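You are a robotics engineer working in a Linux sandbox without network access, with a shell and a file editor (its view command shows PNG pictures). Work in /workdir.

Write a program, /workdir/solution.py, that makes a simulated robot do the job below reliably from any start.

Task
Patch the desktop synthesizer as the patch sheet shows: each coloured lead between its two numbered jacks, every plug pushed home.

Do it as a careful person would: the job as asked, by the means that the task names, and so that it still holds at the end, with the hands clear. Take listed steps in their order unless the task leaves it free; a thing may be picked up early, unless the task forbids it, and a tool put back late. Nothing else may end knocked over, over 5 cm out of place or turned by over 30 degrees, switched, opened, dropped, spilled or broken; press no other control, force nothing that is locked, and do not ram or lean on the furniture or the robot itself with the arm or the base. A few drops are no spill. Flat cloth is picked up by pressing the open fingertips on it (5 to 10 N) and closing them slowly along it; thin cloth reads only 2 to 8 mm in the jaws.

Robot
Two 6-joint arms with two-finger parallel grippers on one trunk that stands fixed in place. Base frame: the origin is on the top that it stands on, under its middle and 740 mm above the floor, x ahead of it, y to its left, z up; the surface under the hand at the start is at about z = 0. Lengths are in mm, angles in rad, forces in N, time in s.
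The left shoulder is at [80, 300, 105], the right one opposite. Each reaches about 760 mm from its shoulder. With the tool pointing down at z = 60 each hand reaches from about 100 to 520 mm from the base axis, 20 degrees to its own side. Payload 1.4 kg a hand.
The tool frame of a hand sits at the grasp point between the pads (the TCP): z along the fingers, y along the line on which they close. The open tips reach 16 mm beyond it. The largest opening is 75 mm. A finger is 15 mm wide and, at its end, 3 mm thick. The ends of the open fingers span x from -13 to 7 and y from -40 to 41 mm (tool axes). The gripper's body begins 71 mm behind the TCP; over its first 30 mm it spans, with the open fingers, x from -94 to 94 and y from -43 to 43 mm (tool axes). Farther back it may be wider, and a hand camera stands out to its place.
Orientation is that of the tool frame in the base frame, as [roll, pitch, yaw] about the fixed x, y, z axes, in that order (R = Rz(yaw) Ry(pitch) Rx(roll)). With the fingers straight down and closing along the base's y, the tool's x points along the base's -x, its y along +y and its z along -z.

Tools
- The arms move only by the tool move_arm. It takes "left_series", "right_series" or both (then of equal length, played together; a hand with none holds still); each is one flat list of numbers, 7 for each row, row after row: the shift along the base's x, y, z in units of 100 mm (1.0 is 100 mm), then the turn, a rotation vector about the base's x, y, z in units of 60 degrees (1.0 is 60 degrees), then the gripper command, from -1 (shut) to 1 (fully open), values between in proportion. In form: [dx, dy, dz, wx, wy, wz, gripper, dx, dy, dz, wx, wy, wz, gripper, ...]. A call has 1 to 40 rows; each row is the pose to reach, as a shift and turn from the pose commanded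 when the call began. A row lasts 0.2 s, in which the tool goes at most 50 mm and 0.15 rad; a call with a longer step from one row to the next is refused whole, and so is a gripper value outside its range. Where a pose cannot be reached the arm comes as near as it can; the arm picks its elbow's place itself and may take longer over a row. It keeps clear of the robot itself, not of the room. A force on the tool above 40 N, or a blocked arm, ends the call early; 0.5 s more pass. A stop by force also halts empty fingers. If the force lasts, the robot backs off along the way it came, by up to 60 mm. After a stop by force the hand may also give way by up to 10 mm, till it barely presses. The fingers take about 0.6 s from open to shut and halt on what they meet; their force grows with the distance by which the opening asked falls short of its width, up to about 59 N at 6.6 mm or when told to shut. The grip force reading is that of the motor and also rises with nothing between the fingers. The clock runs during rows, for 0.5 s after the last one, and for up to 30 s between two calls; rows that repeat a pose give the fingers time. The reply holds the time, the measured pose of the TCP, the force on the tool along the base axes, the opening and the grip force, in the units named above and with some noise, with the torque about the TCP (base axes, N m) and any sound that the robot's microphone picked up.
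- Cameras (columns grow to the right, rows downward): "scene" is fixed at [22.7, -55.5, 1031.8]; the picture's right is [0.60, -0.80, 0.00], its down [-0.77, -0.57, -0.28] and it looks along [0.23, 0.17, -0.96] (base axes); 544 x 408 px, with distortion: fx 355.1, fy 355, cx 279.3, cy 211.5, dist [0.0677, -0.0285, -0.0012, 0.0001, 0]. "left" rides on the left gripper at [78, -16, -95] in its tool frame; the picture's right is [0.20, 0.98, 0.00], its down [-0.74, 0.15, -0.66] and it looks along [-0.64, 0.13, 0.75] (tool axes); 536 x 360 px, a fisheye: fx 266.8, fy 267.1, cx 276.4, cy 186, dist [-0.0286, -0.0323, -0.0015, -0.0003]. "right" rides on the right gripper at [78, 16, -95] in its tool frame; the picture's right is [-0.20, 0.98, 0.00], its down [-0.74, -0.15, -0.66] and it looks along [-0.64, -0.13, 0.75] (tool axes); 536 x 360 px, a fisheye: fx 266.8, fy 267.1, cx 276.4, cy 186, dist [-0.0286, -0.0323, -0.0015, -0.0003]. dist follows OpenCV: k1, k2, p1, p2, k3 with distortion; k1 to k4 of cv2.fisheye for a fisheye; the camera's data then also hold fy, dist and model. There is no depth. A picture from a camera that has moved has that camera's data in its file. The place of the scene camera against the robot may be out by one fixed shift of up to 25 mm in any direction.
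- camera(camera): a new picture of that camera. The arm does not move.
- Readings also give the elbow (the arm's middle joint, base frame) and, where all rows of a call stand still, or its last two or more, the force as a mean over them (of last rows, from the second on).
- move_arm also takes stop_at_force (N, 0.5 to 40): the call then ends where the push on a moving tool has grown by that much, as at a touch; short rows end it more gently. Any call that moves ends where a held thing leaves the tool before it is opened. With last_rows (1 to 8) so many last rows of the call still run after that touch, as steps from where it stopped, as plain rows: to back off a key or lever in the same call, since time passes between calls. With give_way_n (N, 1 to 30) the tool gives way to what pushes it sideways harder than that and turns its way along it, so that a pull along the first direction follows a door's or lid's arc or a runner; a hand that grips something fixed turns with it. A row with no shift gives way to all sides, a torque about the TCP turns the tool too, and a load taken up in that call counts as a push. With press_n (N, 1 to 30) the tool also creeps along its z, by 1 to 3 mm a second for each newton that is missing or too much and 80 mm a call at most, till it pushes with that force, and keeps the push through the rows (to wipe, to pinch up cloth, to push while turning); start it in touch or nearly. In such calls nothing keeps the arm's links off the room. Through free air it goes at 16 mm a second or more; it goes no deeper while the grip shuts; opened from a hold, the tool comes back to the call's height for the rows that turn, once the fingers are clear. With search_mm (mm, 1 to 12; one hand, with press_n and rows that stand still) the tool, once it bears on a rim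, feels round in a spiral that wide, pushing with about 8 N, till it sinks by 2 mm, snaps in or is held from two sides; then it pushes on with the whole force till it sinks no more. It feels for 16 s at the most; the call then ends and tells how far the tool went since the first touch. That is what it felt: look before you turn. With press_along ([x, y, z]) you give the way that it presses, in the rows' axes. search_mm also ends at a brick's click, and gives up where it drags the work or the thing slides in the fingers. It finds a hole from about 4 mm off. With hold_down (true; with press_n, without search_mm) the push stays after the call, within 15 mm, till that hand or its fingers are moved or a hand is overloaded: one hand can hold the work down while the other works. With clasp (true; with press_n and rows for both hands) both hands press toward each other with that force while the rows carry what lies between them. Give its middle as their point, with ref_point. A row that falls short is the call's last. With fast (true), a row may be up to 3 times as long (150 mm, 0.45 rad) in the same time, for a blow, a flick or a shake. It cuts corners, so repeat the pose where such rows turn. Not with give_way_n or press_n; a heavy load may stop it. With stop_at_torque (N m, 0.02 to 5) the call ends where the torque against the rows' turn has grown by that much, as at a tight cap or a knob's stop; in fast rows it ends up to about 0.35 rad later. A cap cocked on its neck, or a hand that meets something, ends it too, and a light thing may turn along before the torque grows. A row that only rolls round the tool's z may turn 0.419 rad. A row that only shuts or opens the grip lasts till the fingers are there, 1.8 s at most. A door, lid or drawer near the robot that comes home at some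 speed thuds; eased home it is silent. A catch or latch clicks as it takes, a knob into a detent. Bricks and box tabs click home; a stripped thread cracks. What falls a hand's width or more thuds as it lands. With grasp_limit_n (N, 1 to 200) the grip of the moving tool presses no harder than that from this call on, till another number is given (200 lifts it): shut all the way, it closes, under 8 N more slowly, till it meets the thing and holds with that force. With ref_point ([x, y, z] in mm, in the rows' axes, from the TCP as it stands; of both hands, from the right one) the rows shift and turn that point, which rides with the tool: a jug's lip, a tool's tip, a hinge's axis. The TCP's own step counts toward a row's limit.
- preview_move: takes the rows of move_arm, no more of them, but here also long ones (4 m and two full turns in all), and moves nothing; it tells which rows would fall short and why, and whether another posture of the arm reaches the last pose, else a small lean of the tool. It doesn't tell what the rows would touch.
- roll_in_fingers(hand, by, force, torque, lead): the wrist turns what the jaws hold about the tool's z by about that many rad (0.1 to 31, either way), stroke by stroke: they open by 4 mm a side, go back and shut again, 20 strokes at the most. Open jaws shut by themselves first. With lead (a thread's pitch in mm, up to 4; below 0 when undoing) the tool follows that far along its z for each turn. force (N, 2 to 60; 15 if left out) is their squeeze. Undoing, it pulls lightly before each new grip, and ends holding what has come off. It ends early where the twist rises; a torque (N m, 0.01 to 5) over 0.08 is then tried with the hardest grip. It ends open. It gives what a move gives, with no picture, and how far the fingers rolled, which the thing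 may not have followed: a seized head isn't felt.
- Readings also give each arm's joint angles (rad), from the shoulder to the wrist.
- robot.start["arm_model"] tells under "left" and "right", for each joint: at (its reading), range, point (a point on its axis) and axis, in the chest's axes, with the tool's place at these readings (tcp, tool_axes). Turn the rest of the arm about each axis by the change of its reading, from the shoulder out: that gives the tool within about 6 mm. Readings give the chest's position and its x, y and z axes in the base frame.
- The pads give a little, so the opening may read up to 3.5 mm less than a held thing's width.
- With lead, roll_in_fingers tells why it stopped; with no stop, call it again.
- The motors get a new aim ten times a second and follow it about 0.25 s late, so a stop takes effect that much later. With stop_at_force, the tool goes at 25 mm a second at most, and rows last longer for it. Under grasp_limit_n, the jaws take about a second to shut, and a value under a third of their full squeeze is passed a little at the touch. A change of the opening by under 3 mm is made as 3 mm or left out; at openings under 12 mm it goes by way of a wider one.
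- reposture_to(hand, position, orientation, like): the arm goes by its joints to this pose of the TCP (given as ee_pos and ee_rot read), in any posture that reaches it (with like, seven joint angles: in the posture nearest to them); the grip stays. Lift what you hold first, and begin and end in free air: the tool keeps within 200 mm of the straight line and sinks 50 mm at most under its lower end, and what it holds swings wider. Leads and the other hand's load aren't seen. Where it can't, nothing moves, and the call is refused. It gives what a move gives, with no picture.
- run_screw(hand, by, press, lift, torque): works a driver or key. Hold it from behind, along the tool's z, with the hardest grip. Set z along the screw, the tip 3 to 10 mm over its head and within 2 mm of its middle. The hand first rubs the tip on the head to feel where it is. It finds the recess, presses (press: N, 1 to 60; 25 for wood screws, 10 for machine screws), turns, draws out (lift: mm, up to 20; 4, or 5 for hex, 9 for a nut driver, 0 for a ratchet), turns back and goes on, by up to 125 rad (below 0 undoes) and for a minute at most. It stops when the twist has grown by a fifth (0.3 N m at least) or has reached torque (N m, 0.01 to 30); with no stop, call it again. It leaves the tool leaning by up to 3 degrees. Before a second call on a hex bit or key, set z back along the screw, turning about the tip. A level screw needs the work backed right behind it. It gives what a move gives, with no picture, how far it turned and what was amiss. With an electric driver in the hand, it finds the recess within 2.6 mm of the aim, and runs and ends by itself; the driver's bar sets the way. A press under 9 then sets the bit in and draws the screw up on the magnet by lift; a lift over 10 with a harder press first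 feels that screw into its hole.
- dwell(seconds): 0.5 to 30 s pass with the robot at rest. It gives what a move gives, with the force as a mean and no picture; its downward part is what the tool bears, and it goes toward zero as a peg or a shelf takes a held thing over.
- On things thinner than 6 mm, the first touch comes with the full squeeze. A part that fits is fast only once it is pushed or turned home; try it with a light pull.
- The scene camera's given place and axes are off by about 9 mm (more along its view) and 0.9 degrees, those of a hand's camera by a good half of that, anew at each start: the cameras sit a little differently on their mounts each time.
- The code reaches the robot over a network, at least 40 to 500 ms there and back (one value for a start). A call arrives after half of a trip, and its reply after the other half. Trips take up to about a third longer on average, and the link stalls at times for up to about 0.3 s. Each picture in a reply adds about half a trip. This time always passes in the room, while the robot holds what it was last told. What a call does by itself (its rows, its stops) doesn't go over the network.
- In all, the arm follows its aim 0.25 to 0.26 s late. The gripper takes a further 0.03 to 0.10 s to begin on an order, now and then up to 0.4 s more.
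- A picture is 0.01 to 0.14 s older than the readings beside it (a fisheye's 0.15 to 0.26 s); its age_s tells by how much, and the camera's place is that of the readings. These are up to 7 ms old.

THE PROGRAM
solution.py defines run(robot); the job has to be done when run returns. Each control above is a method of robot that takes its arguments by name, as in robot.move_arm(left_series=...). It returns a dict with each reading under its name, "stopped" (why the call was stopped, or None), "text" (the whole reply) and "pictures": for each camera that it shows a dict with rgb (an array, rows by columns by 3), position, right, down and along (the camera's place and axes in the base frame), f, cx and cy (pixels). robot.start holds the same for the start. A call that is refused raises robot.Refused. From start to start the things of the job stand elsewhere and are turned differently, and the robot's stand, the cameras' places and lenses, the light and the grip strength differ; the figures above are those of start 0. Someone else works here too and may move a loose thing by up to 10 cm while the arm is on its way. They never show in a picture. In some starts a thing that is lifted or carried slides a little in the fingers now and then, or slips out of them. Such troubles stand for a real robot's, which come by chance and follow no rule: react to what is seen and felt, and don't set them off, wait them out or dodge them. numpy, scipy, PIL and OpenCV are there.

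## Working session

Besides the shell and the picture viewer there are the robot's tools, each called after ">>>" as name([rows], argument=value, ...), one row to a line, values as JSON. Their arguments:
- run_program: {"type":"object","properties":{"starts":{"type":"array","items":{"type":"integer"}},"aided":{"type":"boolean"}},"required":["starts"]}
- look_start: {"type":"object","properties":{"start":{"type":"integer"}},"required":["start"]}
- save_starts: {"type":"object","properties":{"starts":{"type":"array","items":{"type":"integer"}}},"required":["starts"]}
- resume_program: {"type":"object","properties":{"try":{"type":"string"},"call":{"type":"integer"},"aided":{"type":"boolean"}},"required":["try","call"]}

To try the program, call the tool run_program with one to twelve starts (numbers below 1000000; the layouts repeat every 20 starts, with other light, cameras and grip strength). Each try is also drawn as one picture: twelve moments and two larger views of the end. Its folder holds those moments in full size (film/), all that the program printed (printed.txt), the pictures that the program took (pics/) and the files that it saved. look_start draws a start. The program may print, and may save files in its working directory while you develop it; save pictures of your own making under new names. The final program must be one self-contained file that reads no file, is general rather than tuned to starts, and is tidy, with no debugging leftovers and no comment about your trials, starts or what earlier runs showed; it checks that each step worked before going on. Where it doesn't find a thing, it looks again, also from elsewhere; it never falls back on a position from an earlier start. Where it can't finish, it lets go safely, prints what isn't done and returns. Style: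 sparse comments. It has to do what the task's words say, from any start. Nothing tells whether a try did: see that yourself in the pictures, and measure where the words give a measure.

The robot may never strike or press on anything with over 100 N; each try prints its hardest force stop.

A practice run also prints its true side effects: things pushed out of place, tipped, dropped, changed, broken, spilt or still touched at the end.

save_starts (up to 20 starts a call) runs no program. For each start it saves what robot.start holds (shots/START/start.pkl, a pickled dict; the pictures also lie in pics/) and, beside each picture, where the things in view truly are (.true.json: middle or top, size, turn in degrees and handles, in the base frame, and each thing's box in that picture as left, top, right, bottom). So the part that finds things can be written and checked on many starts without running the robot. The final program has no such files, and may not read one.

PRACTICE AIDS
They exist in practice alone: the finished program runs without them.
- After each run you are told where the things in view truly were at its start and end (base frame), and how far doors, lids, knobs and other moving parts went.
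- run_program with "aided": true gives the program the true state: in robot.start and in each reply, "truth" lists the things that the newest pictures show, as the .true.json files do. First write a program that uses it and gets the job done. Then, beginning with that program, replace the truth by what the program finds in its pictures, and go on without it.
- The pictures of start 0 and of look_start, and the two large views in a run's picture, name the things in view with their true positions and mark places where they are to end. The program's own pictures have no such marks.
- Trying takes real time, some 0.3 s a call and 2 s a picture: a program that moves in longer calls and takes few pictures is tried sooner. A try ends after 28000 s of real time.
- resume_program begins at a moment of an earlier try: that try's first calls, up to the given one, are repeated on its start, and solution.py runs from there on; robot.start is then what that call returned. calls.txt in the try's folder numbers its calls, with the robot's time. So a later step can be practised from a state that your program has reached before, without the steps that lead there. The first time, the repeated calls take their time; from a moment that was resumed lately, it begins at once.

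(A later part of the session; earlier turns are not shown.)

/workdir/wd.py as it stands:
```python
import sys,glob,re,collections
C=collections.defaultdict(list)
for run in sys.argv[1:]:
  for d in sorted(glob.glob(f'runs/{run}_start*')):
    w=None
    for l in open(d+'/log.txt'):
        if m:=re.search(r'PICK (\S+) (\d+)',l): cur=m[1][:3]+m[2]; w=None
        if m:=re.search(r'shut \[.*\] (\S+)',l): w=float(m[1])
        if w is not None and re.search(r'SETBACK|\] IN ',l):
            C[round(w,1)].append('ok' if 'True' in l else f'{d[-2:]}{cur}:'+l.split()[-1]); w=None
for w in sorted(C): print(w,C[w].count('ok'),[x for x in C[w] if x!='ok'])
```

```bash
cd /workdir; sed -n 1,420p p3_job.py
```

```text
def aimed(point, yaw, tilt, distance):
    """The tool pointing at `point` from `distance` away."""
    rotation = pointing(yaw, tilt)
    return frame(rotation, point - distance * rotation[:, 2])


def placed(rotation, part, point):
    """The tool turned by `rotation`, with its point `part` at `point`."""
    return frame(rotation, point - rotation @ part)


def slanted(angle, reach, grip=PAD):
    """A plug in the fingers at this angle to them, with its barrel's face this far from the point `grip`."""
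    axis = np.array([np.sin(angle), 0, np.cos(angle)])
    return Plug(grip + reach * axis, axis)


def upright(panel, yaw, tilt):
    """Like `pointing`, but reckoned from the panel's normal as the camera sees it."""
    return turn(np.cross(UP, panel[:3, 2])) @ pointing(yaw, tilt)


def facing(pose):
    """The heading of a hand whose fingers point more or less down."""
    return heading(pose[:3, 1]) - 90 * DEG


def hand_shell(arm, opening):
    """Points on the outside of the fingers and of the camera, in the tool's frame."""
    points = [[78 + x, y - 16 * arm.outward, z] for x in (-15, 0, 15) for y in (-15, 0, 15) for z in (-92, -125)]
    for up in np.arange(0, 91, 6):
        thickness = min(35, max(3 + 0.2 * up, 0.5 * up - 4.5))
        for x in np.arange(7, -min(94, 8 + 0.95 * up) - 1, -7.5):
            points += [[x, side * (opening / 2 + thickness), 16 - up] for side in (-1, 1)]
    return np.array(points)


def over_panel(points):
    """Whether points in the panel's frame lie within its outline."""
    return (points[..., 0] > FRONT) & (points[..., 0] < BACK) & (np.abs(points[..., 1]) < CHEEK)


class Load:
    """A plug in the fingers, in the tool's frame."""

    def __init__(self, arm, colour, guess):
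        self.arm, self.colour, self.guess, self.plug = arm, colour, guess, guess
        self.views, self.distance = [], None

    @property
    def slant(self):
        return np.arctan2(self.plug.axis[0], self.plug.axis[2])

    @property
    def reach(self):
        return (self.plug.front - PAD) @ self.plug.axis

    @property
    def grip(self):
        return self.plug.at(-self.reach)

    @property
    def ball(self):
        """The middle of the pin's round end.  A touch tells its distance from the camera better than sight."""
        ball, eye = self.plug.at(PIN - PIN_RADIUS), self.arm.mount[:3, 3]
        return ball if self.distance is None else eye + self.distance * unit(ball - eye)

    def touched(self, distance):
        """Take the tip's distance from the camera, as a touch has told it."""
        self.distance = distance
        axis = unit(self.ball - self.grip)
        self.guess = self.plug = Plug(self.ball - (PIN - PIN_RADIUS) * axis, axis)
        dbg.log('   touched slant', float(self.slant / DEG), 'reach', float(self.reach))  #D
        if not (-10 * DEG < self.slant < 86 * DEG and 4 < self.reach < 36):
            raise Setback('the plug sits badly in the fingers')

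    def see(self, view):
        """Refine the plug's pose, or find it anew if it has moved in the fingers.  Returns how well it shows."""
        if not 10 < self.arm.width < 16:
            raise Setback('the plug slipped out')
        view, across = view.placed(self.arm.mount), np.array([0, 1.0, 0])

        def trust(plug, doubt):
            return plug_scores([view], plug.front[None], plug.axis[None], self.colour, HELD, 1.5, doubt)[1][0]

        if trust(self.plug, 0) > 0.6 * trust(self.plug, 1):
            self.views = self.views[-2:] + [view]
            self.plug = fit_plug(self.views, self.guess, across, [3, 1, 1.2, 1.2, 1.2], self.colour, HELD)
        if trust(self.plug, 1) < 0.75:
            guesses = [self.plug] + [slanted(angle * DEG, 19) for angle in (20, 50, 80, 110)]
            fits = [fit_plug([view], guess, across, [5, 1.2, 3, 9, 2], self.colour, HELD) for guess in guesses]
            best = max(fits, key=lambda plug: plug.score + 0.15 * (plug is fits[0]))
            dbg.log('   moved?', float(trust(self.plug, 1)), [round(float(plug.score), 2) for plug in fits])  #D
            if best.score > max(trust(self.plug, 0.9) + 0.2, 0.7):
                self.guess, self.plug, self.views, self.distance = best, best, [view], None
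        dbg.log('   held', 'slant', float(self.slant / DEG), 'side', float(self.plug.axis[1] / DEG), 'reach', float(self.reach), 'grip', self.grip, 'clear', float(trust(self.plug, 0)), 'trust', float(trust(self.plug, 1)))  #D
        return trust(self.plug, 0.9)


class Patcher:
    OPENING, LIGHT_GRIP = 26.0, 2.5

    def __init__(self, robot):
        self.robot, readings = robot, dict(robot.start)
        self.arms = [Arm(robot, side, readings) for side in ('left', 'right')]
        self.panel = Panel()
        self.patch, self.home = None, set()
        self.busy, self.load = None, None
        self.idle, self.spots, self.phantoms = {}, {}, []

    # Getting to know the desk

    def overview(self, arm):
        """A view in which the panel is found beyond doubt, and what `Panel.search` made of it."""
        for x, y in ((275, 90), (275, 180), (250, 0), (330, 60), (220, 120), (330, 200)):
            point = np.array([x, arm.outward * y, PANEL_HEIGHT])
            arm.move(aimed(point, -arm.outward * 20 * DEG, (25 if self.home else 15) * DEG, 150 if self.home else 135))
            view = arm.look('find')
            result = self.panel.search(view)
            if result:
                rings = result[1][result[1] < len(JACKS)]
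                if len(rings) >= 10 and {0, 7} <= set(rings % 8) or self.panel.numbers_agree(view, result[0]) >= 4:
                    return view, result
        raise Setback('the synthesizer is not in sight')

    def survey(self, arm):
        """Calibrate an arm on the panel.  Returns whether enough views agreed."""
        arm.opening, side = 75, arm.outward
        view, result = self.overview(arm)
        views, results, mount = [view], [result], arm.given_mount
        guess = frame(turn([0, 0, heading(result[0][:3, 0])]), np.r_[result[0][:2, 3], PANEL_HEIGHT])

        def fit(tips=None):
            sightings = [(self.panel.places(found), pixels) for _, found, pixels in results]
            return calibrate(arm, views, sightings, guess, mount, tips)

        fit()
        for y, yaw, tilt, distance in ((70, 0, 10, 90), (120, -40, 5, 80), (80, -65, 25, 90), (20, -30, 38, 90),
                                       (120, 25, 20, 80), (140, -10, -8, 50)):
            goal = aimed(into(arm.panel, [0, side * y, 0]), side * yaw * DEG, tilt * DEG, distance)
            if arm.solve(goal) is not None and arm.move(goal):
                view = arm.look('cal')
                result = self.panel.search(view, arm.panel)
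                if result:
                    views.append(view)
                    results.append(result)
                    fit()
        tips = fingertip_pixels(views, mount)
        dbg.mark(views[-1], tips if tips is not None else np.zeros((0, 2)), (255, 0, 255), pix=True)  #D
        if fit(tips) > 1.0 or len(views) < 4:
            return False
        arm.white = arm.white * paper_tint(views, arm.panel)
        if len(self.panel.marks) == len(JACKS):
            tracked = [(view, self.panel.track(view, arm.panel)) for view in views]
            self.panel.learn(*zip(*[(view, result[0]) for view, result in tracked if result]))
        return True

    def read_patch(self, arm):
        for yaw, tilt, distance in ((-20, 62, 170), (-35, 68, 140), (-8, 55, 190), (-25, 72, 110)):
            goal = aimed(into(arm.panel, [BACK + 150, 0, 110]), arm.outward * yaw * DEG, tilt * DEG, distance)
            if self.patch is None and arm.solve(goal) is not None and arm.move(goal):
                self.patch = read_sheet(arm.look('sheet'), arm.panel)
        dbg.log('patch', self.patch)  #D

    def locate(self, arm, view, least=4):
        """The panel's pose in this view, or None; the arm's own idea of it follows."""
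        result = self.panel.track(view, arm.panel, least=least)
        if result:
            self.adopt(arm, result)
        return result and result[0]

    def adopt(self, arm, result):
        pose, middle = result[0], self.panel.places(result[1]).mean(0)
        arm.panel = placed(turn([0, 0, heading(pose[:3, 0])]), middle, into(pose, middle))

    def relocate(self, arm):
        arm.rise(170)
        self.adopt(arm, self.overview(arm)[1])

    def sight(self, arm, panel, tag):
        """A new view from close to the last one, and the panel's pose as far as this view corrects it."""
        view = arm.look(tag)
        result = self.panel.track(view, panel, slack=0.6, least=1)
        return view, result[0] if result else panel

    def overlook(self, arm, x, y):
        """A pose from which the camera looks down on this place, given in the panel's frame."""
        point = into(arm.panel, [x, y, MAT + BARREL_RADIUS])
        distances = (135, 145, 150, 150) if abs(y) > CHEEK + 50 else (175, 175, 190, 200)
        for tilt, distance in zip((3, 12, 25, 38), distances):
            for share in (0, 0.6, 1) if x > FRONT - 40 else (1, 0.6, 0):
                goal = aimed(point, share * arm.bearing(point), tilt * DEG, distance)
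                if arm.solve(goal) is not None:
                    return goal
        return None

    def park(self, arm):
        arm.opening = self.OPENING
        goal = self.overlook(arm, -45, arm.outward * (370 if self.home else 300))
        if goal is not None:
            self.travel(arm, goal)

    def before_panel(self, arm, y, height):
        """A list with a pose in front of the panel, where no leads stand; empty if the arm cannot take it."""
        for x in (FRONT - 30, FRONT - 10, FRONT + 10):
            point = into(arm.panel, [x, y, 80])
            pose = arm.raised(frame(pointing(0.3 * arm.bearing(point), 10 * DEG), point), height - 80)
            if arm.reaches(pose):
                return [pose]
        return []

    def travel(self, arm, goal):
        """With the empty hand to `goal`; to and from the panel by way of its front corner, above the cords."""
        here, there = out_of(arm.panel, [arm.pose[:3, 3], goal[:3, 3]])[:, 1]
        crossing = self.home and (abs(here) < CHEEK) != (abs(there) < CHEEK)
        return arm.move(*self.before_panel(arm, arm.outward * (CHEEK + 25), 170) if crossing else [], goal)

    def sort_leads(self):
        """Pairs of an arm and a colour that lies on its side.

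        Leads for the back row come first, since the cords of front plugs arch over it; then by arm and nearness.
        """
        found = {}
        for arm in self.arms:
            view = arm.look('mat')
            for colour in self.patch:
                plugs = [plug for plug in self.loose_plugs(arm, view, colour) if plug.middle[2] < PANEL_HEIGHT - 10][:2]
                if plugs:
                    distance = np.mean([abs(out_of(arm.panel, plug.middle)[1]) for plug in plugs])
                    found.setdefault(colour, []).append((sum(plug.score for plug in plugs), distance, arm, plugs))
        leads = []
        for colour, jacks in self.patch.items():
            nearer = self.arms[int(sum(JACKS[jack][1] for jack in jacks) < 0)]
            sightings = found.get(colour, [(0, np.inf, nearer, [])])
            _, distance, arm, self.idle[colour] = max(sightings, key=lambda sighting: sighting[0])
            leads.append((-sum(JACKS[jack][0] > 0 for jack in jacks), arm.side, distance, colour, arm))
        dbg.log('leads', [(int(min(d, 999)), c, a.side) for _, _, d, c, a in sorted(leads)])  #D
        return [(arm, colour) for *_, colour, arm in sorted(leads)]

    def room(self, arm, points, plug_height=45):
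        """How far these points keep from the synthesizer, its knobs and the plugs that stand in it."""
        boxes = [([FRONT, -CHEEK, -80], [BACK, CHEEK, 0]), ([58, -160, 0], [80, 160, 18])]
        boxes += [(JACKS[jack] - [7, 7, 0], JACKS[jack] + [7, 7, plug_height]) for jack in self.panel.filled]
        low, high = np.array(boxes, float).transpose(1, 0, 2)
        local = out_of(arm.panel, points)[:, None]
        beyond = np.maximum(low - local, local - high)
        return np.min(np.linalg.norm(np.maximum(beyond, 0), axis=-1) + np.minimum(beyond.max(-1), 0))

    # Finding and picking up a plug

    def anchors(self, colour, but=None):
        """The jacks in which this lead already stands."""
        return [jack for jack in self.patch[colour] if jack in self.panel.filled and jack != but]

    def ground(self, arm, points):
        """Height of the mats beside the synthesizer, or of the desk before it."""
        return np.where(np.abs(out_of(arm.panel, points)[..., 1]) > CHEEK, PANEL_HEIGHT + MAT, 0)

    def loose_plugs(self, arm, view, colour):
        def floor(points):
            raised = view.eye + (points - view.eye) * (view.eye[2] - PANEL_HEIGHT - 7) / (view.eye[2] - points[..., 2:])
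            grazing = np.linalg.norm((points - view.eye)[..., :2], axis=-1) > 1.5 * (view.eye[2] - points[..., 2])
            useless = grazing | (out_of(arm.panel, points)[..., 0] > BACK + 100)
            heights = np.where(over_panel(out_of(arm.panel, raised)), PANEL_HEIGHT, self.ground(arm, points))
            return np.where(useless, np.nan, heights)

        known = [into(arm.panel, JACKS[jack] + BARREL / 2 * UP) for jack in self.panel.filled] + self.phantoms
        plugs = []
        for plug in spot_plugs(view, colour, floor):
            on_panel, sight = over_panel(out_of(arm.panel, plug.middle)), unit(plug.middle - view.eye)
            taken = any(np.linalg.norm(np.cross(place - view.eye, sight)) < 11 for place in known)
            if plug.score > 0.45: dbg.log('   plug', colour, out_of(arm.panel, plug.middle), int(heading(-plug.axis) / DEG), int(-plug.axis[2] / DEG), float(plug.score), 'taken' * taken)  #D
            if plug.score > (0.86 if on_panel else 0.7) and not taken:
                plugs.append((on_panel, plug))
        return [plug for _, plug in sorted(plugs, key=lambda pair: pair[0])]

    def find(self, arm, colour):
        """A loose plug and the eye that saw it; of two, the one nearer the synthesizer."""
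        arm.opening, wanted, seen = self.OPENING, 2 - len(self.anchors(colour)), []
        places = [(-45, 300), (-5, 320), (-30, 400), (-70, 200), (-125, 160), (-110, -10), (-30, 90), (60, 300),
                  (-20, -110)]
        for index, (x, y) in enumerate(places):
            goal = self.overlook(arm, x, arm.outward * y)
            if goal is None or not self.travel(arm, goal):
                continue
            view = arm.look('seek')
            if self.locate(arm, view) is None and index == 0:
                self.relocate(arm)
                self.park(arm)
                view = arm.look('seek')
            seen += [(view.eye, plug) for plug in self.loose_plugs(arm, view, colour)[:wanted]]
            if seen:
                best = min((plug for _, plug in seen), key=lambda plug: (plug.middle[2] > PANEL_HEIGHT, -plug.score))
                alike = [(eye, plug) for eye, plug in seen
                         if abs(plug.middle[2] - best.middle[2]) < 20 and plug.score > best.score - 0.2]
                # A finger may hide one of two plugs from the first place.
                if index or len(alike) == wanted:
                    return min(alike, key=lambda pair: abs(out_of(arm.panel, pair[1].middle)[1]) - 20 * pair[1].score)
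        raise Missing('its plug was not found')

    def grasp_pose(self, arm, plug, back):
        """A pose that takes the plug at a handy slant, and the way out of it.

        It keeps clear of the synthesizer, and the sloping backs of the fingers keep off the plugs of other leads.
        """
        yaw, dip, shell = heading(-plug.axis), -np.arcsin(plug.axis[2]), hand_shell(arm, self.OPENING)
        backs = shell[(shell[:, 0] < -18) & (shell[:, 2] > -30)]
        barrels = [other.at(np.linspace(0, -BARREL, 5)) for plugs in self.idle.values() for other in plugs]
        barrels, options = np.reshape(barrels, (-1, 1, 3)), []
        for tilt in np.arange(-25, 31, 4) * DEG:
            slant = (tilt - dip) / DEG + 90
            for roll in np.arange(-36, 37, 4):
                rolled = turn(roll * DEG * plug.axis)
                pose = placed(rolled @ pointing(yaw, tilt), PAD, plug.at(-back))
                gap = np.linalg.norm(into(pose, backs) - barrels, axis=-1).min(initial=np.inf) - BARREL_RADIUS
                squeeze = max(0, 6 - self.room(arm, into(pose, shell)), 5 - gap)
                cost = ((slant - 60) / 14) ** 2 + (max(0, slant - 70) / 5) ** 2 + (roll / 13) ** 2 + (squeeze / 2) ** 2
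                options.append((cost, pose, rolled @ UP))
                dbg.LAST[id(pose)] = slant, roll, squeeze  #D
        for _, pose, out in sorted(options, key=lambda option: option[0])[:120]:
            if arm.reaches(shifted(pose, 38 * out), pose):
                dbg.log('   grasp', np.array(dbg.LAST[id(pose)]))  #D
                return pose, out
        raise Missing('its plug lies out of reach')

    def refind(self, arm, colour, plug, floor):
        """A closer look at a plug that was seen before.  Returns the view and the plug."""
        view = arm.look('near')
        seen = fit_plug([view], plug, np.cross(UP, plug.axis), [4, 4, 5, 5, 5], colour, floor=floor)
        if seen.score < 0.75:
            others = self.loose_plugs(arm, view, colour)
            others = [other for other in others if np.linalg.norm(other.middle - plug.middle) < 45]
            seen = max([seen] + others, key=lambda other: other.score)
        return view, seen

    def side_step(self, arm, near, plug):
        """A pose beside `near` that shows the plug's dip and keeps well away from the synthesizer; or None."""
        y, aside = out_of(arm.panel, plug.middle)[1], unit(np.cross(UP, plug.axis))
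        aside *= np.sign(aside @ arm.panel[:3, :3] @ [-0.4, np.sign(y * (CHEEK + 130 - abs(y))), 0])
        for shift in (75, -75, 50, -50):
            pose = arm.raised(shifted(near, shift * aside), 22)
            if self.room(arm, into(pose, hand_shell(arm, self.OPENING)), 110) > 22 and arm.reaches(pose):
                return pose
        return None

    def approach(self, arm, colour, eye, plug, back):
        """Come close above a plug, with a look from aside on the way to see how it dips.  Returns its pose."""
        place = out_of(arm.panel, plug.middle)
        floor = PANEL_HEIGHT if over_panel(place) and place[2] > 0 else self.ground(arm, plug.middle)
        grasp, out = self.grasp_pose(arm, plug, back)
        near, sightings = shifted(grasp, 38 * out), [(eye, plug)]
        beside = self.side_step(arm, near, plug)
        dbg.log('   beside', None if beside is None else out_of(arm.panel, beside[:3, 3]))  #D
        if beside is not None and arm.move(beside):
            view, seen = self.refind(arm, colour, plug, floor)
            if seen.score > 0.75:
                sightings, plug = [(view.eye, seen)], seen
        arm.go(near)
        view, seen = self.refind(arm, colour, plug, floor)
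        if seen.score < 0.55:
            self.phantoms.append(plug.middle)
            raise Setback('its plug is not where it seemed')
        axis = common_axis([pair for pair in sightings if pair[1].axis @ seen.axis > 0.8] + [(view.eye, seen)])
        dbg.log('   near', seen.middle, int(heading(-axis) / DEG), int(-axis[2] / DEG), float(seen.score), int(-seen.axis[2] / DEG))  #D
        # Once the other end stands in its jack, the cord tips the plug onto its pin.  Too high a grasp slips.
        dip = min(-np.arcsin(axis[2]), -np.arcsin(seen.axis[2]) - DEG)
        dip = max(dip + 2 * DEG, 4 * DEG) if self.anchors(colour) else dip * (dip > 6.5 * DEG)
        axis = np.cos(dip) * level(heading(axis)) - np.sin(dip) * UP
        self.locate(arm, view)
        return Plug(rested(view.eye, seen.middle[None], axis[None], floor)[0] + BARREL / 2 * axis, axis)

    def pick(self, arm, colour, trial):
        """Take a plug by its barrel, in a slightly different way at each trial."""
        self.idle.pop(colour, None)
        (eye, plug), back = self.find(arm, colour), (20, 23, 17)[trial % 3]
        dbg.log('PICK', colour, dbg.JACK, out_of(arm.panel, plug.middle), int(heading(-plug.axis) / DEG), int(-plug.axis[2] / DEG))  #D
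        x, y, _ = out_of(arm.panel, plug.middle)
        cramped = FRONT - 45 < x < FRONT + 10 or self.room(arm, [plug.middle + 15 * UP]) < 16
        if self.anchors(colour) and abs(y) < CHEEK - 25 and (cramped or trial > 1):
            raise Missing('its plug lies awkwardly')
        if dbg.FORCE.pop(colour, 0): raise Missing('forced')  #D
        plug = self.spots[colour] = self.approach(arm, colour, eye, plug, back)
        flat = plug.axis[2] > -np.sin(13 * DEG)
        grasp, out = self.grasp_pose(arm, plug, back)
        arm.go(shifted(grasp, 18 * out), straight=True, pace=15)
        arm.move(shifted(grasp, (-9 if flat or trial else -5) * out), straight=True, pace=8, free=False)
        arm.grip(0, rows=4, grasp_limit_n=200)
        dbg.log('   shut', arm.pose[:3, 3] - grasp[:3, 3], arm.width)  #D
        if not (12.05 if trial < 2 else 11.6) < arm.width < 15.5:
            raise Setback('the grasp missed')
        held = plug.moved(np.linalg.inv(arm.pose))
        grip = PAD - UP * (0 if flat else np.clip(PAD[2] - held.at(-back)[2], 0, 8))
        slant = np.arctan2(held.axis[0], held.axis[2])
        self.load = Load(arm, colour, slanted(slant, (held.front - grip) @ held.axis, grip))
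        arm.go(arm.raised(shifted(arm.pose, 15 * out), 25), straight=True, pace=25, free=False)
        if self.load.see(arm.look('held')) < 0.4:
            raise Setback('the fingers hold something else')

    def resting_pose(self, arm, load):
        """The hand with its plug lying near the synthesizer, the cord running straight out behind; or None."""
        anchors, spot = self.anchors(load.colour), self.spots[load.colour].moved(np.linalg.inv(arm.panel))
        (x, y, _), yaw = spot.middle, heading(-spot.axis)
        beside = x > FRONT - 50 or abs(y) > CHEEK
        if beside and anchors:
            y = arm.outward * max(arm.outward * JACKS[anchors[0]][1] + 190, CHEEK + 75)
            x, yaw = -55, heading(JACKS[anchors[0]] + [110, 0, 0] - [-55, y, 0])
        elif beside:
            x, y, yaw = np.clip(x, -60, 25), arm.outward * max(arm.outward * y, CHEEK + 75), 0.0
        place = into(arm.panel, [x, y, 0])
        for tilt, share in product(np.clip(load.slant - np.array([85, 70, 55]) * DEG, -28 * DEG, None), (1, 0.6, 0)):
            rotation = pointing(heading(arm.panel[:3, 0]) + share * yaw, tilt)
            lowest = min((rotation @ load.ball)[2] - PIN_RADIUS, (rotation @ load.grip)[2] - BARREL_RADIUS)
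            rest = frame(rotation, np.r_[place[:2], self.ground(arm, place) - lowest])
            if arm.solve(rest) is not None and arm.solve(shifted(rest, 30 * UP)) is not None:
                return rest
        return None

    def let_go(self, arm):
        """Lay a held plug down again, and lift the open hand clear."""
        load, self.load = self.load, None
```

```bash
cd /workdir; sed -n 420,700p p3_job.py
```

```text
        load, self.load = self.load, None
        with suppress(Setback):
            rest = self.resting_pose(arm, load) if load is not None and 10 < arm.width < 16 else None
            if rest is not None:
                arm.rise(160)
                arm.go(arm.raised(rest, 120), shifted(rest, 30 * UP), pace=25)
                arm.move(rest, straight=True, pace=10, free=False)
        arm.grip(self.OPENING, grasp_limit_n=200)
        with suppress(Setback):
            arm.rise(150)

    # Plugging in

    def stance(self, arm, jack, ball, slant):
        """A heading for the hand at this jack, its tilt when the tip lands and its tilt when the plug stands upright.

        The hand heads the way that the cord runs and stays well tilted, so that the cord need not wrap round it.
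        """
        hole, shell = into(arm.panel, JACKS[jack]), hand_shell(arm, 20)
        colour = next(colour for colour, jacks in self.patch.items() if jack in jacks)
        inward = any(0 < arm.outward * (JACKS[jack] - JACKS[other])[1] < 60 for other in self.anchors(colour, jack))
        best_yaw = arm.outward * (-24 if inward else 16) * DEG
        sight_line = np.linspace(arm.mount[:3, 3], ball, 16)[:-2]
        options = []
        for yaw in np.arange(-80, 81, 8) * DEG:
            for last in np.minimum(np.array([15, 22, 29, 36]), max(slant / DEG - 8, 8)) * DEG:
                push = placed(pointing(yaw, last), PAD, hole + 18 * UP)
                for first in np.clip(slant - np.array([28, 34, 22]) * DEG, last, 44 * DEG):
                    landing = placed(pointing(yaw, first), ball, hole)
                    room = min(self.room(arm, into(pose, shell)) for pose in (landing, push))
                    sight = self.room(arm, into(landing, sight_line), 80)
                    cost = ((yaw - best_yaw) / (25 * DEG)) ** 2 + (max(0, 6 - room) / 2) ** 2
                    cost += (max(0, 7 - sight) / 6) ** 2 + abs(slant - 28 * DEG - first) / (12 * DEG)
                    cost += abs(last - 29 * DEG) / (8 * DEG)
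                    options.append((cost, yaw, first, last, landing, push))
        for _, yaw, first, last, landing, push in sorted(options, key=lambda option: option[0]):
            poses = shifted(landing, 25 * UP), shifted(landing, -5 * UP), shifted(push, 35 * UP), shifted(push, -6 * UP)
            if arm.reaches(*poses, push=22, margin=5 * DEG):
                dbg.log('stance', np.degrees([yaw, first, last]), float(_))  #D
                return yaw, first, last
        raise Setback('the jack is out of reach')

    def touchdown(self, arm, q, ball, panel):
        """How far the shoulder must turn to bring the tip to the panel, where it lands, and the shoulder's lever."""
        drop = 0.0
        for _ in range(3):
            there = q + drop * np.eye(6)[1]
            point = into(arm.pose_at(there), ball)
            lever = -arm.chain.jacobian(there + arm.offsets, point)[:3, 1] @ panel[:3, 2]
            drop += (out_of(panel, point)[2] - PIN_RADIUS) / lever
        return drop, out_of(panel, into(arm.pose_at(q + drop * np.eye(6)[1]), ball)), lever

    def lower(self, arm, ball, panel, beyond):
        """Lower the shoulder as far as would take the tip `beyond` the panel.  Returns its turn for one millimetre."""
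        drop, _, lever = self.touchdown(arm, arm.q, ball, panel)
        shoulder = np.eye(6)[1] / lever
        arm.follow(list(arm.q + np.outer(np.linspace(0.3, 1, 4) * (drop * lever + beyond), shoulder)), free=False)
        return shoulder

    def line_up(self, arm, ball, panel, target):
        """Trim the wrist till lowering the shoulder alone would land the tip on the target."""
        trims = np.eye(6)[3:5] * 0.01
        for _ in range(7):
            landing = self.touchdown(arm, arm.q, ball, panel)[1]
            miss = (target - landing)[:2]
            if np.linalg.norm(miss) < 0.6:
                break
            effects = np.array([(self.touchdown(arm, arm.q + trim, ball, panel)[1] - landing)[:2] for trim in trims])
            goal = arm.q + np.clip(np.linalg.solve(effects.T, miss), -10, 10) @ trims
            arm.follow([goal], hold=0, free=False)
            short = (goal - arm.q)[3:5]
            arm.strain[3:5] = np.clip(arm.strain[3:5] + 0.6 * short, -4 * DEG, 4 * DEG)
        dbg.log('   miss', miss, _, np.degrees(arm.strain[3:5]))  #D

    def way_out(self, arm):
        """A list with a pose to back out to, if the hand is low beside the cheek where loops may hang over it."""
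        x, y, z = out_of(arm.panel, arm.pose[:3, 3])
        shift = arm.panel[:3, :3] @ [min(-40 - x, -35), np.sign(y) * (CHEEK + 112) - y, 0]
        for share in (1, 0.7, 0.4) if CHEEK < abs(y) < CHEEK + 110 and z < 50 else ():
            pose = arm.raised(shifted(arm.pose, share * shift), 8)
            if arm.reaches(pose):
                return [pose]
        return []

    def carry(self, arm, load, jack, goal, shell):
        """Bring the plug to `goal` from the front; a lead's second plug goes round in front of its first one."""
        here, there, lift = out_of(arm.panel, arm.pose[:3, 3])[1], JACKS[jack][1], 95 if self.home else 70
        passing = any(arm.outward * (JACKS[other][1] - there) >= 0 for other in self.panel.filled)
        stops = [JACKS[other][1] for other in self.anchors(load.colour, jack)]
        way = self.way_out(arm) if passing else []
        start = way[0] if way else arm.pose
        way.append(arm.raised(start, max(lift + (85 if passing and not stops else 55) - start[2, 3], 10)))
        for y in [arm.outward * (CHEEK + 25)] + stops if stops else []:
            if (y - here) * (y - there) < 0:
                way += self.before_panel(arm, y, 120)
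        low = goal
        for gap in (15, 30, 42, 55) if self.home else ():
            pose = shifted(goal, -gap * level(facing(goal)))
            if self.room(arm, into(pose, shell), 60) < 5 or not arm.reaches(arm.raised(pose, lift), pose):
                break
            low = pose
        dbg.log('   carry', len(way), float(np.linalg.norm(low[:3, 3] - goal[:3, 3])))  #D
        arm.go(*way, arm.raised(low, lift), shifted(low, 5 * UP), goal)

    def present(self, arm, load, jack):
        """Carry the plug to the jack and look at it against the blank panel beside it.  Returns the panel's pose."""
        for _ in range(3):
            slant = load.slant
            if not 10 * DEG < slant < 95 * DEG or load.reach < 8 or load.grip[2] > 15 or abs(load.grip[0]) > 8:
                break
            yaw, tilt, _ = self.stance(arm, jack, load.ball, slant)
            rotation, shell = pointing(yaw, tilt), np.vstack([hand_shell(arm, 14), load.plug.at(np.arange(-45, 30, 7))])
            sight, inward = unit(rotation @ (arm.mount[:3, 3] - load.ball)), -np.sign(JACKS[jack][1])
            hover = JACKS[jack] + 16 * sight / sight[2] @ arm.panel[:3, :3]
            hover[0] = max(hover[0], FRONT + 29)
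            poses = [placed(rotation, load.ball, into(arm.panel, hover + [0, y * inward, 0])) for y in (19, -19)]
            points = np.vstack([shell, np.linspace(arm.mount[:3, 3], load.ball, 16)[:-2]])
            show = max(poses, key=lambda pose: min(self.room(arm, into(shifted(pose, -10 * UP), points), 70), 8))
            self.carry(arm, load, jack, show, shell)
            view = arm.look('show')
            load.see(view)
            panel = self.locate(arm, view, least=2)
            if panel is None:
                self.relocate(arm)
            elif abs(load.slant - slant) < 15 * DEG:
                return panel
        raise Setback('the plug could not be brought to the jack')

    def gauge(self, arm, load, panel):
        """Touch the panel with the tip to learn just where in the hand it is.  Returns the panel's pose."""
        for beyond in (13, 22):
            self.lower(arm, load.ball, panel, beyond)
            if out_of(panel, into(arm.pose, load.ball))[2] > PIN_RADIUS + 5 - beyond:
                break
        view, panel = self.sight(arm, panel, 'gauge')
        eye, ball = out_of(panel, [view.eye, into(arm.pose, load.ball)])
        dbg.log('   gauge', ball, beyond); dbg.mark(view, [into(arm.pose, load.ball)], (255, 0, 0))  #D
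        load.touched((eye[2] - 2.6) / unit(eye - ball)[2])
        return panel

    def land(self, arm, load, jack, yaw, tilt, panel):
        """Set the pin's end into the jack's mouth.  Returns the panel's pose."""
        ahead, aside = level(yaw), level(yaw + 90 * DEG)
        target = 0.5 * ahead @ panel[:3, :3]
        for trial in range(5):
            hover = placed(pointing(yaw, tilt), load.ball, into(panel, JACKS[jack] + 10 * UP))
            lifted = shifted(arm.pose, (14 - out_of(panel, into(arm.pose, load.ball))[2]) * UP)
            arm.go(lifted, shifted(hover, 5 * UP), hover, straight=True, pace=12, free=False)
            view, panel = self.sight(arm, panel, 'hover')
            load.see(view)
            self.line_up(arm, load.ball, panel, JACKS[jack] + target)
            shoulder = self.lower(arm, load.ball, panel, 8)
            dbg.log('   touch', out_of(panel, into(arm.pose, load.ball)) - JACKS[jack], arm.force)  #D
            # Rubbing to and fro drops the tip from the rim into the mouth.
            rubs = [(0, 0)] + [(2.3, 0)] * 2 + [(-2.3, 0)] * 2 + [(2.3, 1)] * 2 + [(-2.3, 1.5)] * 2 + [(0, 2), (0, 2.5)]
            ball = into(arm.pose, load.ball)
            arm.follow([arm.q + 1.5 * shoulder] * len(rubs), free=False,
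                       loads=[(ball, side * aside - back * ahead - 3.5 * UP) for side, back in rubs])
            view, panel = self.sight(arm, panel, 'land')
            eye, ball = out_of(panel, [view.eye, into(arm.pose, load.ball)]) - JACKS[jack]
            sight = unit(ball - eye)
            miss = np.linalg.norm(np.cross(eye + 1.3 * UP, sight))
            dbg.log('landed', load.colour, jack, ball, 'across', eye - (eye @ sight) * sight, float(miss)); dbg.mark(view, [into(panel, JACKS[jack]), into(arm.pose, load.ball)], (255, 0, 0))  #D
            if miss < 2.6 and ball[2] < 0.12 * trial - 0.45:
                return panel
            distance = (eye[2] - 2.6) / -sight[2]
            if np.linalg.norm((eye + distance * sight)[:2]) > 3.5 and (miss > 3 or ball[2] > 0):
                load.touched(distance)
            target = np.clip(target - 0.5 * ball * [1, 1, 0], -4, 4)
        raise Setback("the pin did not find the jack's mouth")

    def swing_upright(self, arm, grip, jack, goal, lead, panel):
        """With the tip in the jack's mouth, let the plug turn in a light grip while the hand turns to `goal`."""
        hole, normal, start = into(panel, JACKS[jack]), panel[:3, 2], arm.pose
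        lever = into(start, grip) - hole
        arm.grip(0, rows=1, grasp_limit_n=self.LIGHT_GRIP)
        path, loads = [arm.q], []
        for part in np.linspace(0.1, 1, 10):
            way = unit((1 - part) * unit(lever) + part * normal)
            point = hole + np.linalg.norm(lever) * way
            rotation = turn(part * turn_vector(goal @ start[:3, :3].T)) @ start[:3, :3]
            path.append(arm.nearest(placed(rotation, grip, point), path[-1]))
            loads.append((point, lead - np.interp(part, [0.4, 1], [5.5, 3.2]) * way))
        arm.strain /= 2
        arm.follow(path[1:], free=False, loads=loads)

    def sink(self, arm, load, jack, lead, panel):
        """Steer the lightly held plug upright till it drops into the jack.

        Returns how proud it stands (None if it has come out) and the panel's pose.
        """
        yaw, tilt, stalls = facing(arm.pose), np.arccos(-arm.pose[2, 2]), 0
        ahead, aside = level(yaw), level(yaw + 90 * DEG)
        for step in range(7):
            view, panel = self.sight(arm, panel, 'arc')
            hole, normal = into(panel, JACKS[jack]), panel[:3, 2]
            height = (into(arm.pose, load.grip) - hole) @ normal
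            astray = into(arm.pose, load.grip) - hole - height * normal
            proud = standing_height(view, panel, jack, load.colour, height - load.reach + 3)
            dbg.log('   arc', np.array([astray @ ahead, astray @ aside, height]), 'proud', proud, 'lead', float(lead @ ahead))  #D
            lost = arm.width < 10 or abs(astray @ ahead - 2) > 22 or abs(astray @ aside) > 6
            if lost or proud is None or proud < height - 31:
                return None, panel
            stalls += proud < 26
            if proud < SUNK or step == 6 or stalls > 3:
                break
            eye = out_of(panel, view.eye) - JACKS[jack]
            lean = min(1.5 * (proud - 23.5) * np.hypot(*eye[:2]) / (eye[2] - proud), 20)
            # Tilting the hand along eases the turn that the plug has to make in the fingers.
            tilt = min(tilt + 0.7 * max(lean, 0) * DEG, 44 * DEG)
            if astray @ ahead < -6:
                lean = astray @ ahead + 2
            lead = lead - 0.09 * lean * ahead - 0.15 * (astray @ aside) * aside
            lead = lead * min(1, 2.6 / np.linalg.norm(lead))
            drop, press = (4, 4) if proud < 26 else (1, 3)
            point = hole + (height - drop) * normal
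            arm.follow([arm.nearest(placed(upright(panel, yaw, tilt), load.grip, point), arm.q)] * 3, free=False,
                       loads=[(point, lead + shake * aside - press * normal) for shake in (1, -1, 0)])
        return proud, panel

    def push(self, arm, grip, jack, panel, forces):
        """Grip firmly and push down the jack's axis, harder and harder, till the plug snaps home."""
        hole, normal, pad, start = into(panel, JACKS[jack]), panel[:3, 2], into(arm.pose, grip), arm.pose[:3, :3]
        excess = np.arccos(-start[2, 2]) - 34 * DEG
        steeper = [placed(turn(part * excess * start[:, 1]) @ start, grip, pad) for part in (0.4, 0.8, 1)]
        if excess > 3 * DEG and max(forces) > 20 and arm.solve(steeper[-1], 12 * DEG) is not None:
            path = [arm.nearest(pose, arm.q) for pose in steeper]
            arm.follow(path, free=False, hold=0, loads=[(pad, -2 * normal)] * len(path))
        arm.grip(0, rows=1, grasp_limit_n=30)
        rotation = arm.pose[:3, :3]
        for force in forces:
            if arm.snapped or arm.width < 10 or arm.force[2] > 31:
                break
            pad = out_of(panel, into(arm.pose, grip)) - JACKS[jack]
            astray = pad * [1, 1, 0] * max(0, 1 - 5 / np.hypot(*pad[:2]))
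            point = into(panel, JACKS[jack] + astray + max(pad[2] - 7, 8) * UP)
            wiggle = [3 * UP, 0, 0] if force < 20 else [2.5 * level(way * DEG) for way in (0, 90, 180, 270)] + [0]
            if not arm.follow([arm.nearest(placed(rotation, grip, point), arm.q)] * len(wiggle), free=False, hold=0,
                              loads=[(point, extra - force * normal) for extra in wiggle]):
                break
            dbg.log('   push', force, into(arm.pose, grip) - hole, arm.force)  #D
        arm.relax()

    def take_standing(self, arm, colour, jack, proud, panel):
        """Close the open fingers lightly on the top of a plug that stands in its jack."""
        yaw, tilt = facing(arm.pose), np.arccos(-arm.pose[2, 2])
        barrel = into(panel, JACKS[jack] + (min(proud, 23) + 22) * UP) + 1.8 * max(proud - 23, 0) * level(yaw)
        arm.go(placed(pointing(yaw, tilt), PAD, barrel), straight=True, pace=12)
        arm.grip(0, rows=4, grasp_limit_n=self.LIGHT_GRIP)
        self.load = Load(arm, colour, slanted(tilt, 22))

    def drive_home(self, arm, jack, lead, panel):
        """Bring a lightly held plug from the jack's mouth home.  Returns how proud it stands, or None."""
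        arm.snapped, stood, colour = False, jack in self.panel.filled, self.load.colour
        for pushes in range(3):
            proud, panel = self.sink(arm, self.load, jack, lead, panel)
            # A new plug that seems deep in before any push has slid off the jack.
            if proud is None or proud < (-5 if stood or pushes else 13):
                return None
            if proud > 27 or (proud < SEATED and stood and pushes):
                return proud
            # Fingertips that reach below the barrel meet the panel before the plug is home.
            if pushes and proud < SUNK and out_of(panel, into(arm.pose, [7, 0, 16]))[2] < proud + 2:
                dbg.log('REGRIP', proud)  #D
                arm.grip(self.OPENING, grasp_limit_n=200)
                self.take_standing(arm, colour, jack, proud, panel)
            # A hard push would wedge a pin that is not yet in line with the bore.
            self.push(arm, self.load.grip, jack, panel, (7, 13, 18, 23, 28) if proud < SUNK else (7, 13, 17))
            if arm.snapped:
                proud = standing_height(*self.sight(arm, panel, 'let'), jack, colour, 0)
                dbg.log('   seated', proud)  #D
                return proud if proud is not None and proud < 7 else 0
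            arm.grip(0, rows=1, grasp_limit_n=self.LIGHT_GRIP)
        return max(proud, SEATED)

    def insert(self, arm, load, jack):
        """Returns how proud the plug stands in the jack, or None."""
        dbg.inject(self, arm, load, jack, globals())  #D
        panel = self.gauge(arm, load, self.present(arm, load, jack))
        yaw, first, last = self.stance(arm, jack, load.ball, load.slant)
        panel = self.land(arm, load, jack, yaw, first, panel)
```

```bash
cd /workdir; sed -n 700,950p p3_job.py
```

```text
        panel = self.land(arm, load, jack, yaw, first, panel)
        self.swing_upright(arm, load.grip, jack, upright(panel, yaw, last), -level(yaw), panel)
        return self.drive_home(arm, jack, -level(yaw), panel)

    def visit(self, arm, colour, jack):
        """Bring the open fingers before a standing plug.  Returns how proud it stands, or None, and the panel."""
        yaw, _, tilt = self.stance(arm, jack, slanted(37 * DEG, 20).at(PIN), 37 * DEG)
        above = placed(pointing(yaw, tilt), PAD, into(arm.panel, JACKS[jack] + 62 * UP) - 22 * level(yaw))
        arm.opening = self.OPENING
        arm.rise(170)
        for pose in self.before_panel(arm, JACKS[jack][1], 150):
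            self.travel(arm, pose)
        arm.go(arm.raised(shifted(above, -45 * level(yaw)), 45), above, pace=25)
        view = arm.look('proud')
        panel = self.locate(arm, view, least=2)
        if panel is None:
            self.relocate(arm)
            raise Setback('the synthesizer has moved')
        return standing_height(view, panel, jack, colour, 8), panel

    def press_again(self, arm, colour, jack):
        """Take a standing plug afresh near its top and push it.  Returns how proud it stands, or None."""
        proud, panel = self.visit(arm, colour, jack)
        dbg.log('   again', proud)  #D
        if proud is None or proud < SEATED:
            return proud
        self.take_standing(arm, colour, jack, proud, panel)
        return self.drive_home(arm, jack, -0.3 * level(facing(arm.pose)), panel)

    def draw_out(self, arm, by=35):
        """Lift the held plug out of its jack.  Returns whether it came along in the fingers."""
        arm.grip(0, rows=1, grasp_limit_n=200)
        start = arm.pose
        arm.move(shifted(start, by * UP), straight=True, pace=12, free=False)
        if arm.pose[2, 3] < start[2, 3] + by - 20 or arm.width < 10:
            arm.relax()
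            return False
        self.load = Load(arm, self.load.colour, slanted(np.arccos(-start[2, 2]) + 3 * DEG, self.load.reach - 2))
        return True

    def retreat(self, arm):
        """Lift the open hand off a plug and out to the front.  Where a cord has caught on it, slacken and turn."""
        start, back = arm.pose, -level(facing(arm.pose))
        out = self.before_panel(arm, out_of(arm.panel, start[:3, 3])[1], 160)
        arm.move(shifted(start, 30 * UP + 12 * back), straight=True, pace=25, free=False)
        for twist in np.array([0, 55, -55, 90, -90]) * DEG:
            turned = frame(pointing(facing(start) + twist, 15 * DEG), start[:3, 3]) if twist else start
            slack, high = arm.raised(shifted(turned, 25 * back), 55), arm.raised(shifted(turned, 45 * back), 95)
            if twist and not arm.reaches(slack, high):
                continue
            if twist:
                arm.move(slack, free=False)
            arm.move(high, straight=True, pace=25, free=False)
            if out and not arm.snagged:
                arm.move(*out, free=False)
            if not arm.snagged:
                return
            dbg.log('SNAG', int(twist / DEG), arm.force); arm.look('snag'); dbg.scene(self.robot, 'snag')  #D
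            arm.move(arm.raised(shifted(start, 25 * back), 55), free=False)

    def connect(self, arm, colour, jack, trial):
        """One try at a jack, from wherever the last one left off."""
        if self.load is None and jack in self.panel.filled:
            proud = self.press_again(arm, colour, jack)
        else:
            if self.load is None:
                self.pick(arm, colour, trial)
            proud = self.insert(arm, self.load, jack)
        # A plug that stops just short of home has caught a cord under its barrel.
        wrong = proud is None or proud > SUNK or SEATED <= proud < 7
        if wrong and self.load and arm.width > 10 and self.draw_out(arm):
            self.panel.filled.pop(jack, None)
            dbg.say('SETBACK', colour, jack, 'the plug was drawn out')  #D
            print(f'Setback with the {colour} lead at jack {jack}: the plug would not go in')  #F
            return
        # A plug that the fingers slid off may well stand in the jack; the next try will look.
        if proud is None and jack in self.panel.filled:
            del self.panel.filled[jack]
        else:
            self.panel.filled[jack] = colour
        if proud is not None and proud < SEATED:
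            self.home.add(jack)
        self.load = None
        arm.grip(self.OPENING, grasp_limit_n=200)
        self.retreat(arm)
        dbg.log('IN', colour, jack, jack in self.home)  #D

    def tow(self, arm, colour, jack):
        """Pull this plug and lift its lead by it, so that the loose end comes to lie on the mat."""
        proud, panel = self.visit(arm, colour, jack)
        self.take_standing(arm, colour, jack, max(proud or 0, 0), panel)
        popped, drawn = arm.popped, self.draw_out(arm, 55)
        arm.popped = popped
        dbg.log('TOW', colour, jack, proud, drawn, arm.force)  #D
        if not drawn:
            self.load = None
            arm.grip(self.OPENING)
            return self.retreat(arm)
        del self.panel.filled[jack]
        arm.go(arm.raised(arm.pose, 90), straight=True, pace=25, free=False)
        dbg.WAY = 1 - dbg.WAY; dbg.log('way', dbg.WAY)  #D
        for x, y, height in ((-20, 190, 360), (-20, 390, 380), (90, 340, 290) if dbg.WAY else (-50, 350, 270), (-40, 310, 170)):
            point = into(arm.panel, [x, arm.outward * y, 80])
            arm.go(arm.raised(frame(pointing(0, 25 * DEG), point), height - point[2]), pace=25, free=False)
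            dbg.scene(self.robot, 'tow')  #D

    def turn_to(self, arm):
        """Make room for this arm."""
        if self.busy not in (None, arm):
            self.park(self.busy)
        self.busy = arm

    def back_out(self, colour, jack, why):
        dbg.trace(why, Setback); dbg.say('SETBACK', colour, jack, why); dbg.scene(self.robot, 'setback')  #D
        print(f'Setback with the {colour} lead at jack {jack}: {why}')  #F
        self.let_go(self.busy)

    def persist(self, arm, colour, jack):
        """Try a jack till its plug is home; the other arm helps to look for a lead that this one cannot find."""
        self.phantoms, seekers = [], [arm] if self.anchors(colour, jack) else [arm, self.arms[arm.outward > 0]]
        dbg.JACK = jack  #D
        place = into(arm.panel, JACKS[jack])
        nearest = min(self.arms, key=lambda other: np.linalg.norm(place - other.chain.points[0]) - 100 * (other is arm))
        for trial in range(6):
            if dbg.over(): raise Setback('cap')  #D
            try:
                if self.load is None:
                    self.turn_to(nearest if jack in self.panel.filled else seekers[0])
                self.connect(self.busy, colour, jack, trial)
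            except Exception as why:
                self.back_out(colour, jack, why)
                if isinstance(why, Missing):
                    seekers.pop(0)
            if jack in self.home or not seekers:
                break
        if self.load is not None:
            self.let_go(self.busy)

    def fetch(self, arm, colour):
        """Bring a lead's loose end back to the mat by its other end, and plug that in again."""
        jack = self.anchors(colour)[0]
        self.home.discard(jack)
        try:
            self.turn_to(arm)
            self.tow(arm, colour, jack)
        except Exception as why:
            self.back_out(colour, jack, why)
        self.persist(arm, colour, jack)

    def plug_heights(self, arm, y):
        """From the front at `y`: how proud the plugs stand whose feet show, and which of the jacks seem empty."""
        for _ in range(2):
            if not any(self.travel(arm, pose) for pose in self.before_panel(arm, y, 150)):
                break
            view = arm.look('inspect')
            panel = self.locate(arm, view)
            if panel is None:
                self.relocate(arm)
                continue
            heights, empty, image = {}, set(), self.panel.flat(view, panel)[0]
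            for jack, colour in self.panel.filled.items():
                if abs(JACKS[jack][1] - y) < 140:
                    low, high = (standing_height(view, panel, jack, colour, expected) for expected in (0, SUNK))
                    if low is not None and high is not None and abs(high - low) < 2:
                        heights[jack] = low
                    elif self.panel.match(image, JACKS[jack], self.panel.ring) > 0.86:
                        empty.add(jack)
            return heights, empty
        return {}, set()

    def inspect(self):
        """Look at all plugs, and strike off those that may not be home after all."""
        seen = []
        for arm in self.arms[::self.busy.outward]:
            self.turn_to(arm)
            seen += [self.plug_heights(arm, arm.outward * y) for y in (150, 65)]
        dbg.log('INSPECT', {jack: [float(h[jack]) for h, _ in seen if jack in h] for jack in self.panel.filled}, [e for _, e in seen])  #D
        popped = any(arm.popped for arm in self.arms)
        for jack, colour in self.panel.filled.items():
            heights = [heights[jack] for heights, _ in seen if jack in heights]
            # From here the far row and the white plugs seem a little prouder than they are.
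            limit = SEATED + (1.5 if JACKS[jack][0] > 0 or colour == 'white' else 0.5)
            if heights:
                doubtful = min(heights) > limit or (popped and max(heights) > 8)
            else:
                doubtful = popped or any(jack in empty for _, empty in seen)
            if doubtful:
                self.home.discard(jack)
        for arm in self.arms:
            arm.popped = False

    def missing(self, colour):
        return [jack for jack in self.patch[colour] if jack not in self.home]

    def patch_lead(self, arm, colour):
        """Plug in the nearer end first, or the front one where the lead runs askew; so the loop leans backward."""
        first, second = (JACKS[jack] for jack in self.patch[colour])
        skew = first[1] != second[1]
        for jack in sorted(self.missing(colour), key=lambda jack: skew * JACKS[jack][0] - arm.outward * JACKS[jack][1]):
            self.persist(arm, colour, jack)
        dbg.scene(self.robot, colour)  #D

    def work(self):
        for arm in self.arms:
            arm.move(aimed(np.array([275, arm.outward * 320, 20]), 0, 10 * DEG, 150))
        for arm in self.arms:
            if not any(self.survey(arm) for _ in range(3)):
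                raise Setback('the views of the panel do not agree')
            self.read_patch(arm)
            self.park(arm)
        if self.patch is None:
            raise Setback('the patch sheet could not be read')
        leads, rounds = self.sort_leads(), dict.fromkeys(self.patch, 0)
        leads = [lead for lead in leads if lead[1] not in dbg.SKIP]; dbg.begin(self.robot)  #D

        def due():
            return [(arm, colour) for arm, colour in leads if self.missing(colour) and rounds[colour] < 3]

        while due():
            arm, colour = due()[0]
            rounds[colour] += 1
            self.patch_lead(arm, colour)
            if len(self.anchors(colour)) == 1 and rounds[colour] < 3:
                self.fetch(arm, colour)
            if not due() or any(arm.popped for arm in self.arms):
                with suppress(Setback):
                    self.inspect()

    def clear_hands(self):
        if self.load is not None:
            self.let_go(self.busy)
        if self.busy is not None:
            with suppress(Setback):
                self.park(self.busy)
        for arm in self.arms:
            with suppress(Setback):
                arm.rise(230)
        dbg.scene(self.robot, 'end')  #D


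def run(robot):
    patcher = Patcher(robot)
    try:
        patcher.work()
    except (Setback, robot.Refused) as why:
        print('Not done:', why)
    finally:
        patcher.clear_hands()
    for colour in patcher.patch or ():
        for jack in patcher.missing(colour):
            print(f'Not done: the {colour} lead is not home in jack {jack}')
```

```bash
cd /workdir; ls runs | tail -14; for s in $(seq 111 122); do echo "== $s"; grep -v preview runs/027*start$s/printed.txt | grep -E "SETBACK|TOW|way|TRACE|SNAG|REGRIP|INSPECT|pop" | cut -c1-170; done
```

```text
026_start110
026_start99
027_start111
027_start112
027_start113
027_start114
027_start115
027_start116
027_start117
027_start118
027_start119
027_start120
027_start121
027_start122
== 111
[482] SETBACK purple 3 injected show
[679] SETBACK blue 13 injected show
[704] SETBACK blue 13 its plug lies out of reach
== 112
[426] SETBACK purple 3 injected show
[604] SETBACK blue 13 the grasp missed
[624] SETBACK blue 13 the grasp missed
[657] SETBACK blue 13 injected show
[679] SETBACK blue 13 its plug lies awkwardly
[766] SETBACK blue 13 its plug lies awkwardly
== 113
[503] SETBACK purple 3 the pin did not find the jack's mouth
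[669] SETBACK blue 13 injected carry
[697] SETBACK blue 13 its plug is not where it seemed
[730] SETBACK blue 13 its plug was not found
[815] SETBACK blue 13 the grasp missed
[959] SETBACK yellow 11 the grasp missed
[993] SETBACK yellow 11 injected front
[1009] SETBACK yellow 11 its plug lies awkwardly
[1079] SETBACK yellow 11 forced
[1173] SETBACK yellow 11 its plug lies out of reach
== 114
[561] SETBACK purple 3 injected show
[811] SETBACK blue 13 injected show
[840] SETBACK blue 13 its plug lies out of reach
[954] SETBACK blue 13 the grasp missed
== 115
[670] SETBACK blue 13 injected front
[686] SETBACK blue 13 forced
[958] SETBACK yellow 11 injected show
[977] SETBACK yellow 11 its plug lies awkwardly
[1092] SETBACK yellow 11 its plug was not found
[1203] SETBACK yellow 9 the plug was drawn out
[1276] SETBACK yellow 9 the pin did not find the jack's mouth
== 116
[576] SETBACK blue 13 injected front
[594] SETBACK blue 13 forced
[681] SETBACK blue 13 the grasp missed
[702] SETBACK blue 13 the grasp missed
[725] SETBACK blue 13 the grasp missed
[748] SETBACK blue 13 the grasp missed
[770] SETBACK blue 13 the grasp missed
[922] SETBACK yellow 11 injected show
[926] SETBACK yellow 11 its plug lies awkwardly
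== 117
[645] SETBACK blue 13 injected carry
[820] SETBACK yellow 11 injected front
[835] SETBACK yellow 11 forced
[955] SETBACK yellow 9 the pin did not find the jack's mouth
== 118
[577] SETBACK blue 13 injected front
[590] SETBACK blue 13 forced
[688] SETBACK blue 12 the pin did not find the jack's mouth
[777] SETBACK blue 13 its plug lies awkwardly
[1071] SETBACK yellow 11 injected show
[1085] SETBACK yellow 11 its plug lies awkwardly
== 119
[451] SETBACK purple 3 injected show
[627] SETBACK blue 13 injected show
[652] SETBACK blue 13 its plug lies out of reach
== 120
[440] SETBACK purple 3 injected show
[466] SETBACK purple 3 the grasp missed
[482] SETBACK purple 3 its plug lies awkwardly
[733] SETBACK blue 13 injected show
== 121
[584] SETBACK blue 13 injected carry
[597] SETBACK blue 13 its plug lies awkwardly
[1056] SETBACK yellow 11 injected front
[1070] SETBACK yellow 11 forced
== 122
[738] SETBACK blue 13 injected front
[774] SETBACK blue 13 its plug was not found
[893] SETBACK blue 12 the pin did not find the jack's mouth
[913] SETBACK blue 12 forced
[955] SETBACK blue 12 its plug lies out of reach
[1066] SETBACK blue 13 the grasp missed
[1093] SETBACK blue 13 the grasp missed
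[1293] SETBACK yellow 11 injected show
[1313] SETBACK yellow 11 its plug lies awkwardly
```

```bash
cd /workdir; python wd.py 027 2>&1 | tail -40; cat lg.sh
```

```text
0.0 0 ['14blu13:missed', '16blu13:missed', '16blu13:missed', '16blu13:missed', '16blu13:missed', '20pur3:missed', '22blu13:missed', '22blu13:missed']
10.6 0 ['13blu13:missed', '16blu13:missed']
11.7 0 ['12blu13:missed', '12blu13:show']
11.8 0 ['13yel11:missed']
12.0 0 ['12blu13:missed']
12.2 0 ['21blu13:False']
12.4 2 []
12.5 19 ['16yel11:show', '18blu13:front']
12.6 30 ['11blu13:show', '14blu13:show', '20pur3:show', '20blu13:show']
12.7 23 ['12pur3:show', '13pur3:mouth', '13blu13:carry', '13yel11:front', '19pur3:show']
12.8 36 ['11pur3:show', '14pur3:show', '15blu13:front', '15yel11:show', '18blu13:False', '18yel11:show', '21blu13:carry', '21yel11:front', '22yel11:show']
12.9 11 ['16blu13:front', '17yel11:front']
13.7 0 ['17blu13:carry']
15.1 0 ['19blu13:show']
15.3 0 ['22blu13:front']
#!/bin/bash
# lg.sh RUN start t0 t1
awk -v a=$3 -v b=$4 '{t=substr($1,2)+0} t>=a&&t<=b' runs/$1_start$2/log.txt | grep -vE "track|standing|truth|preview" | sed -e 's/  */ /g' -e 's/lag \[[^]]*\]//' -e 's/stops so far.*//' | cut -c1-${5:-150} | uniq
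```

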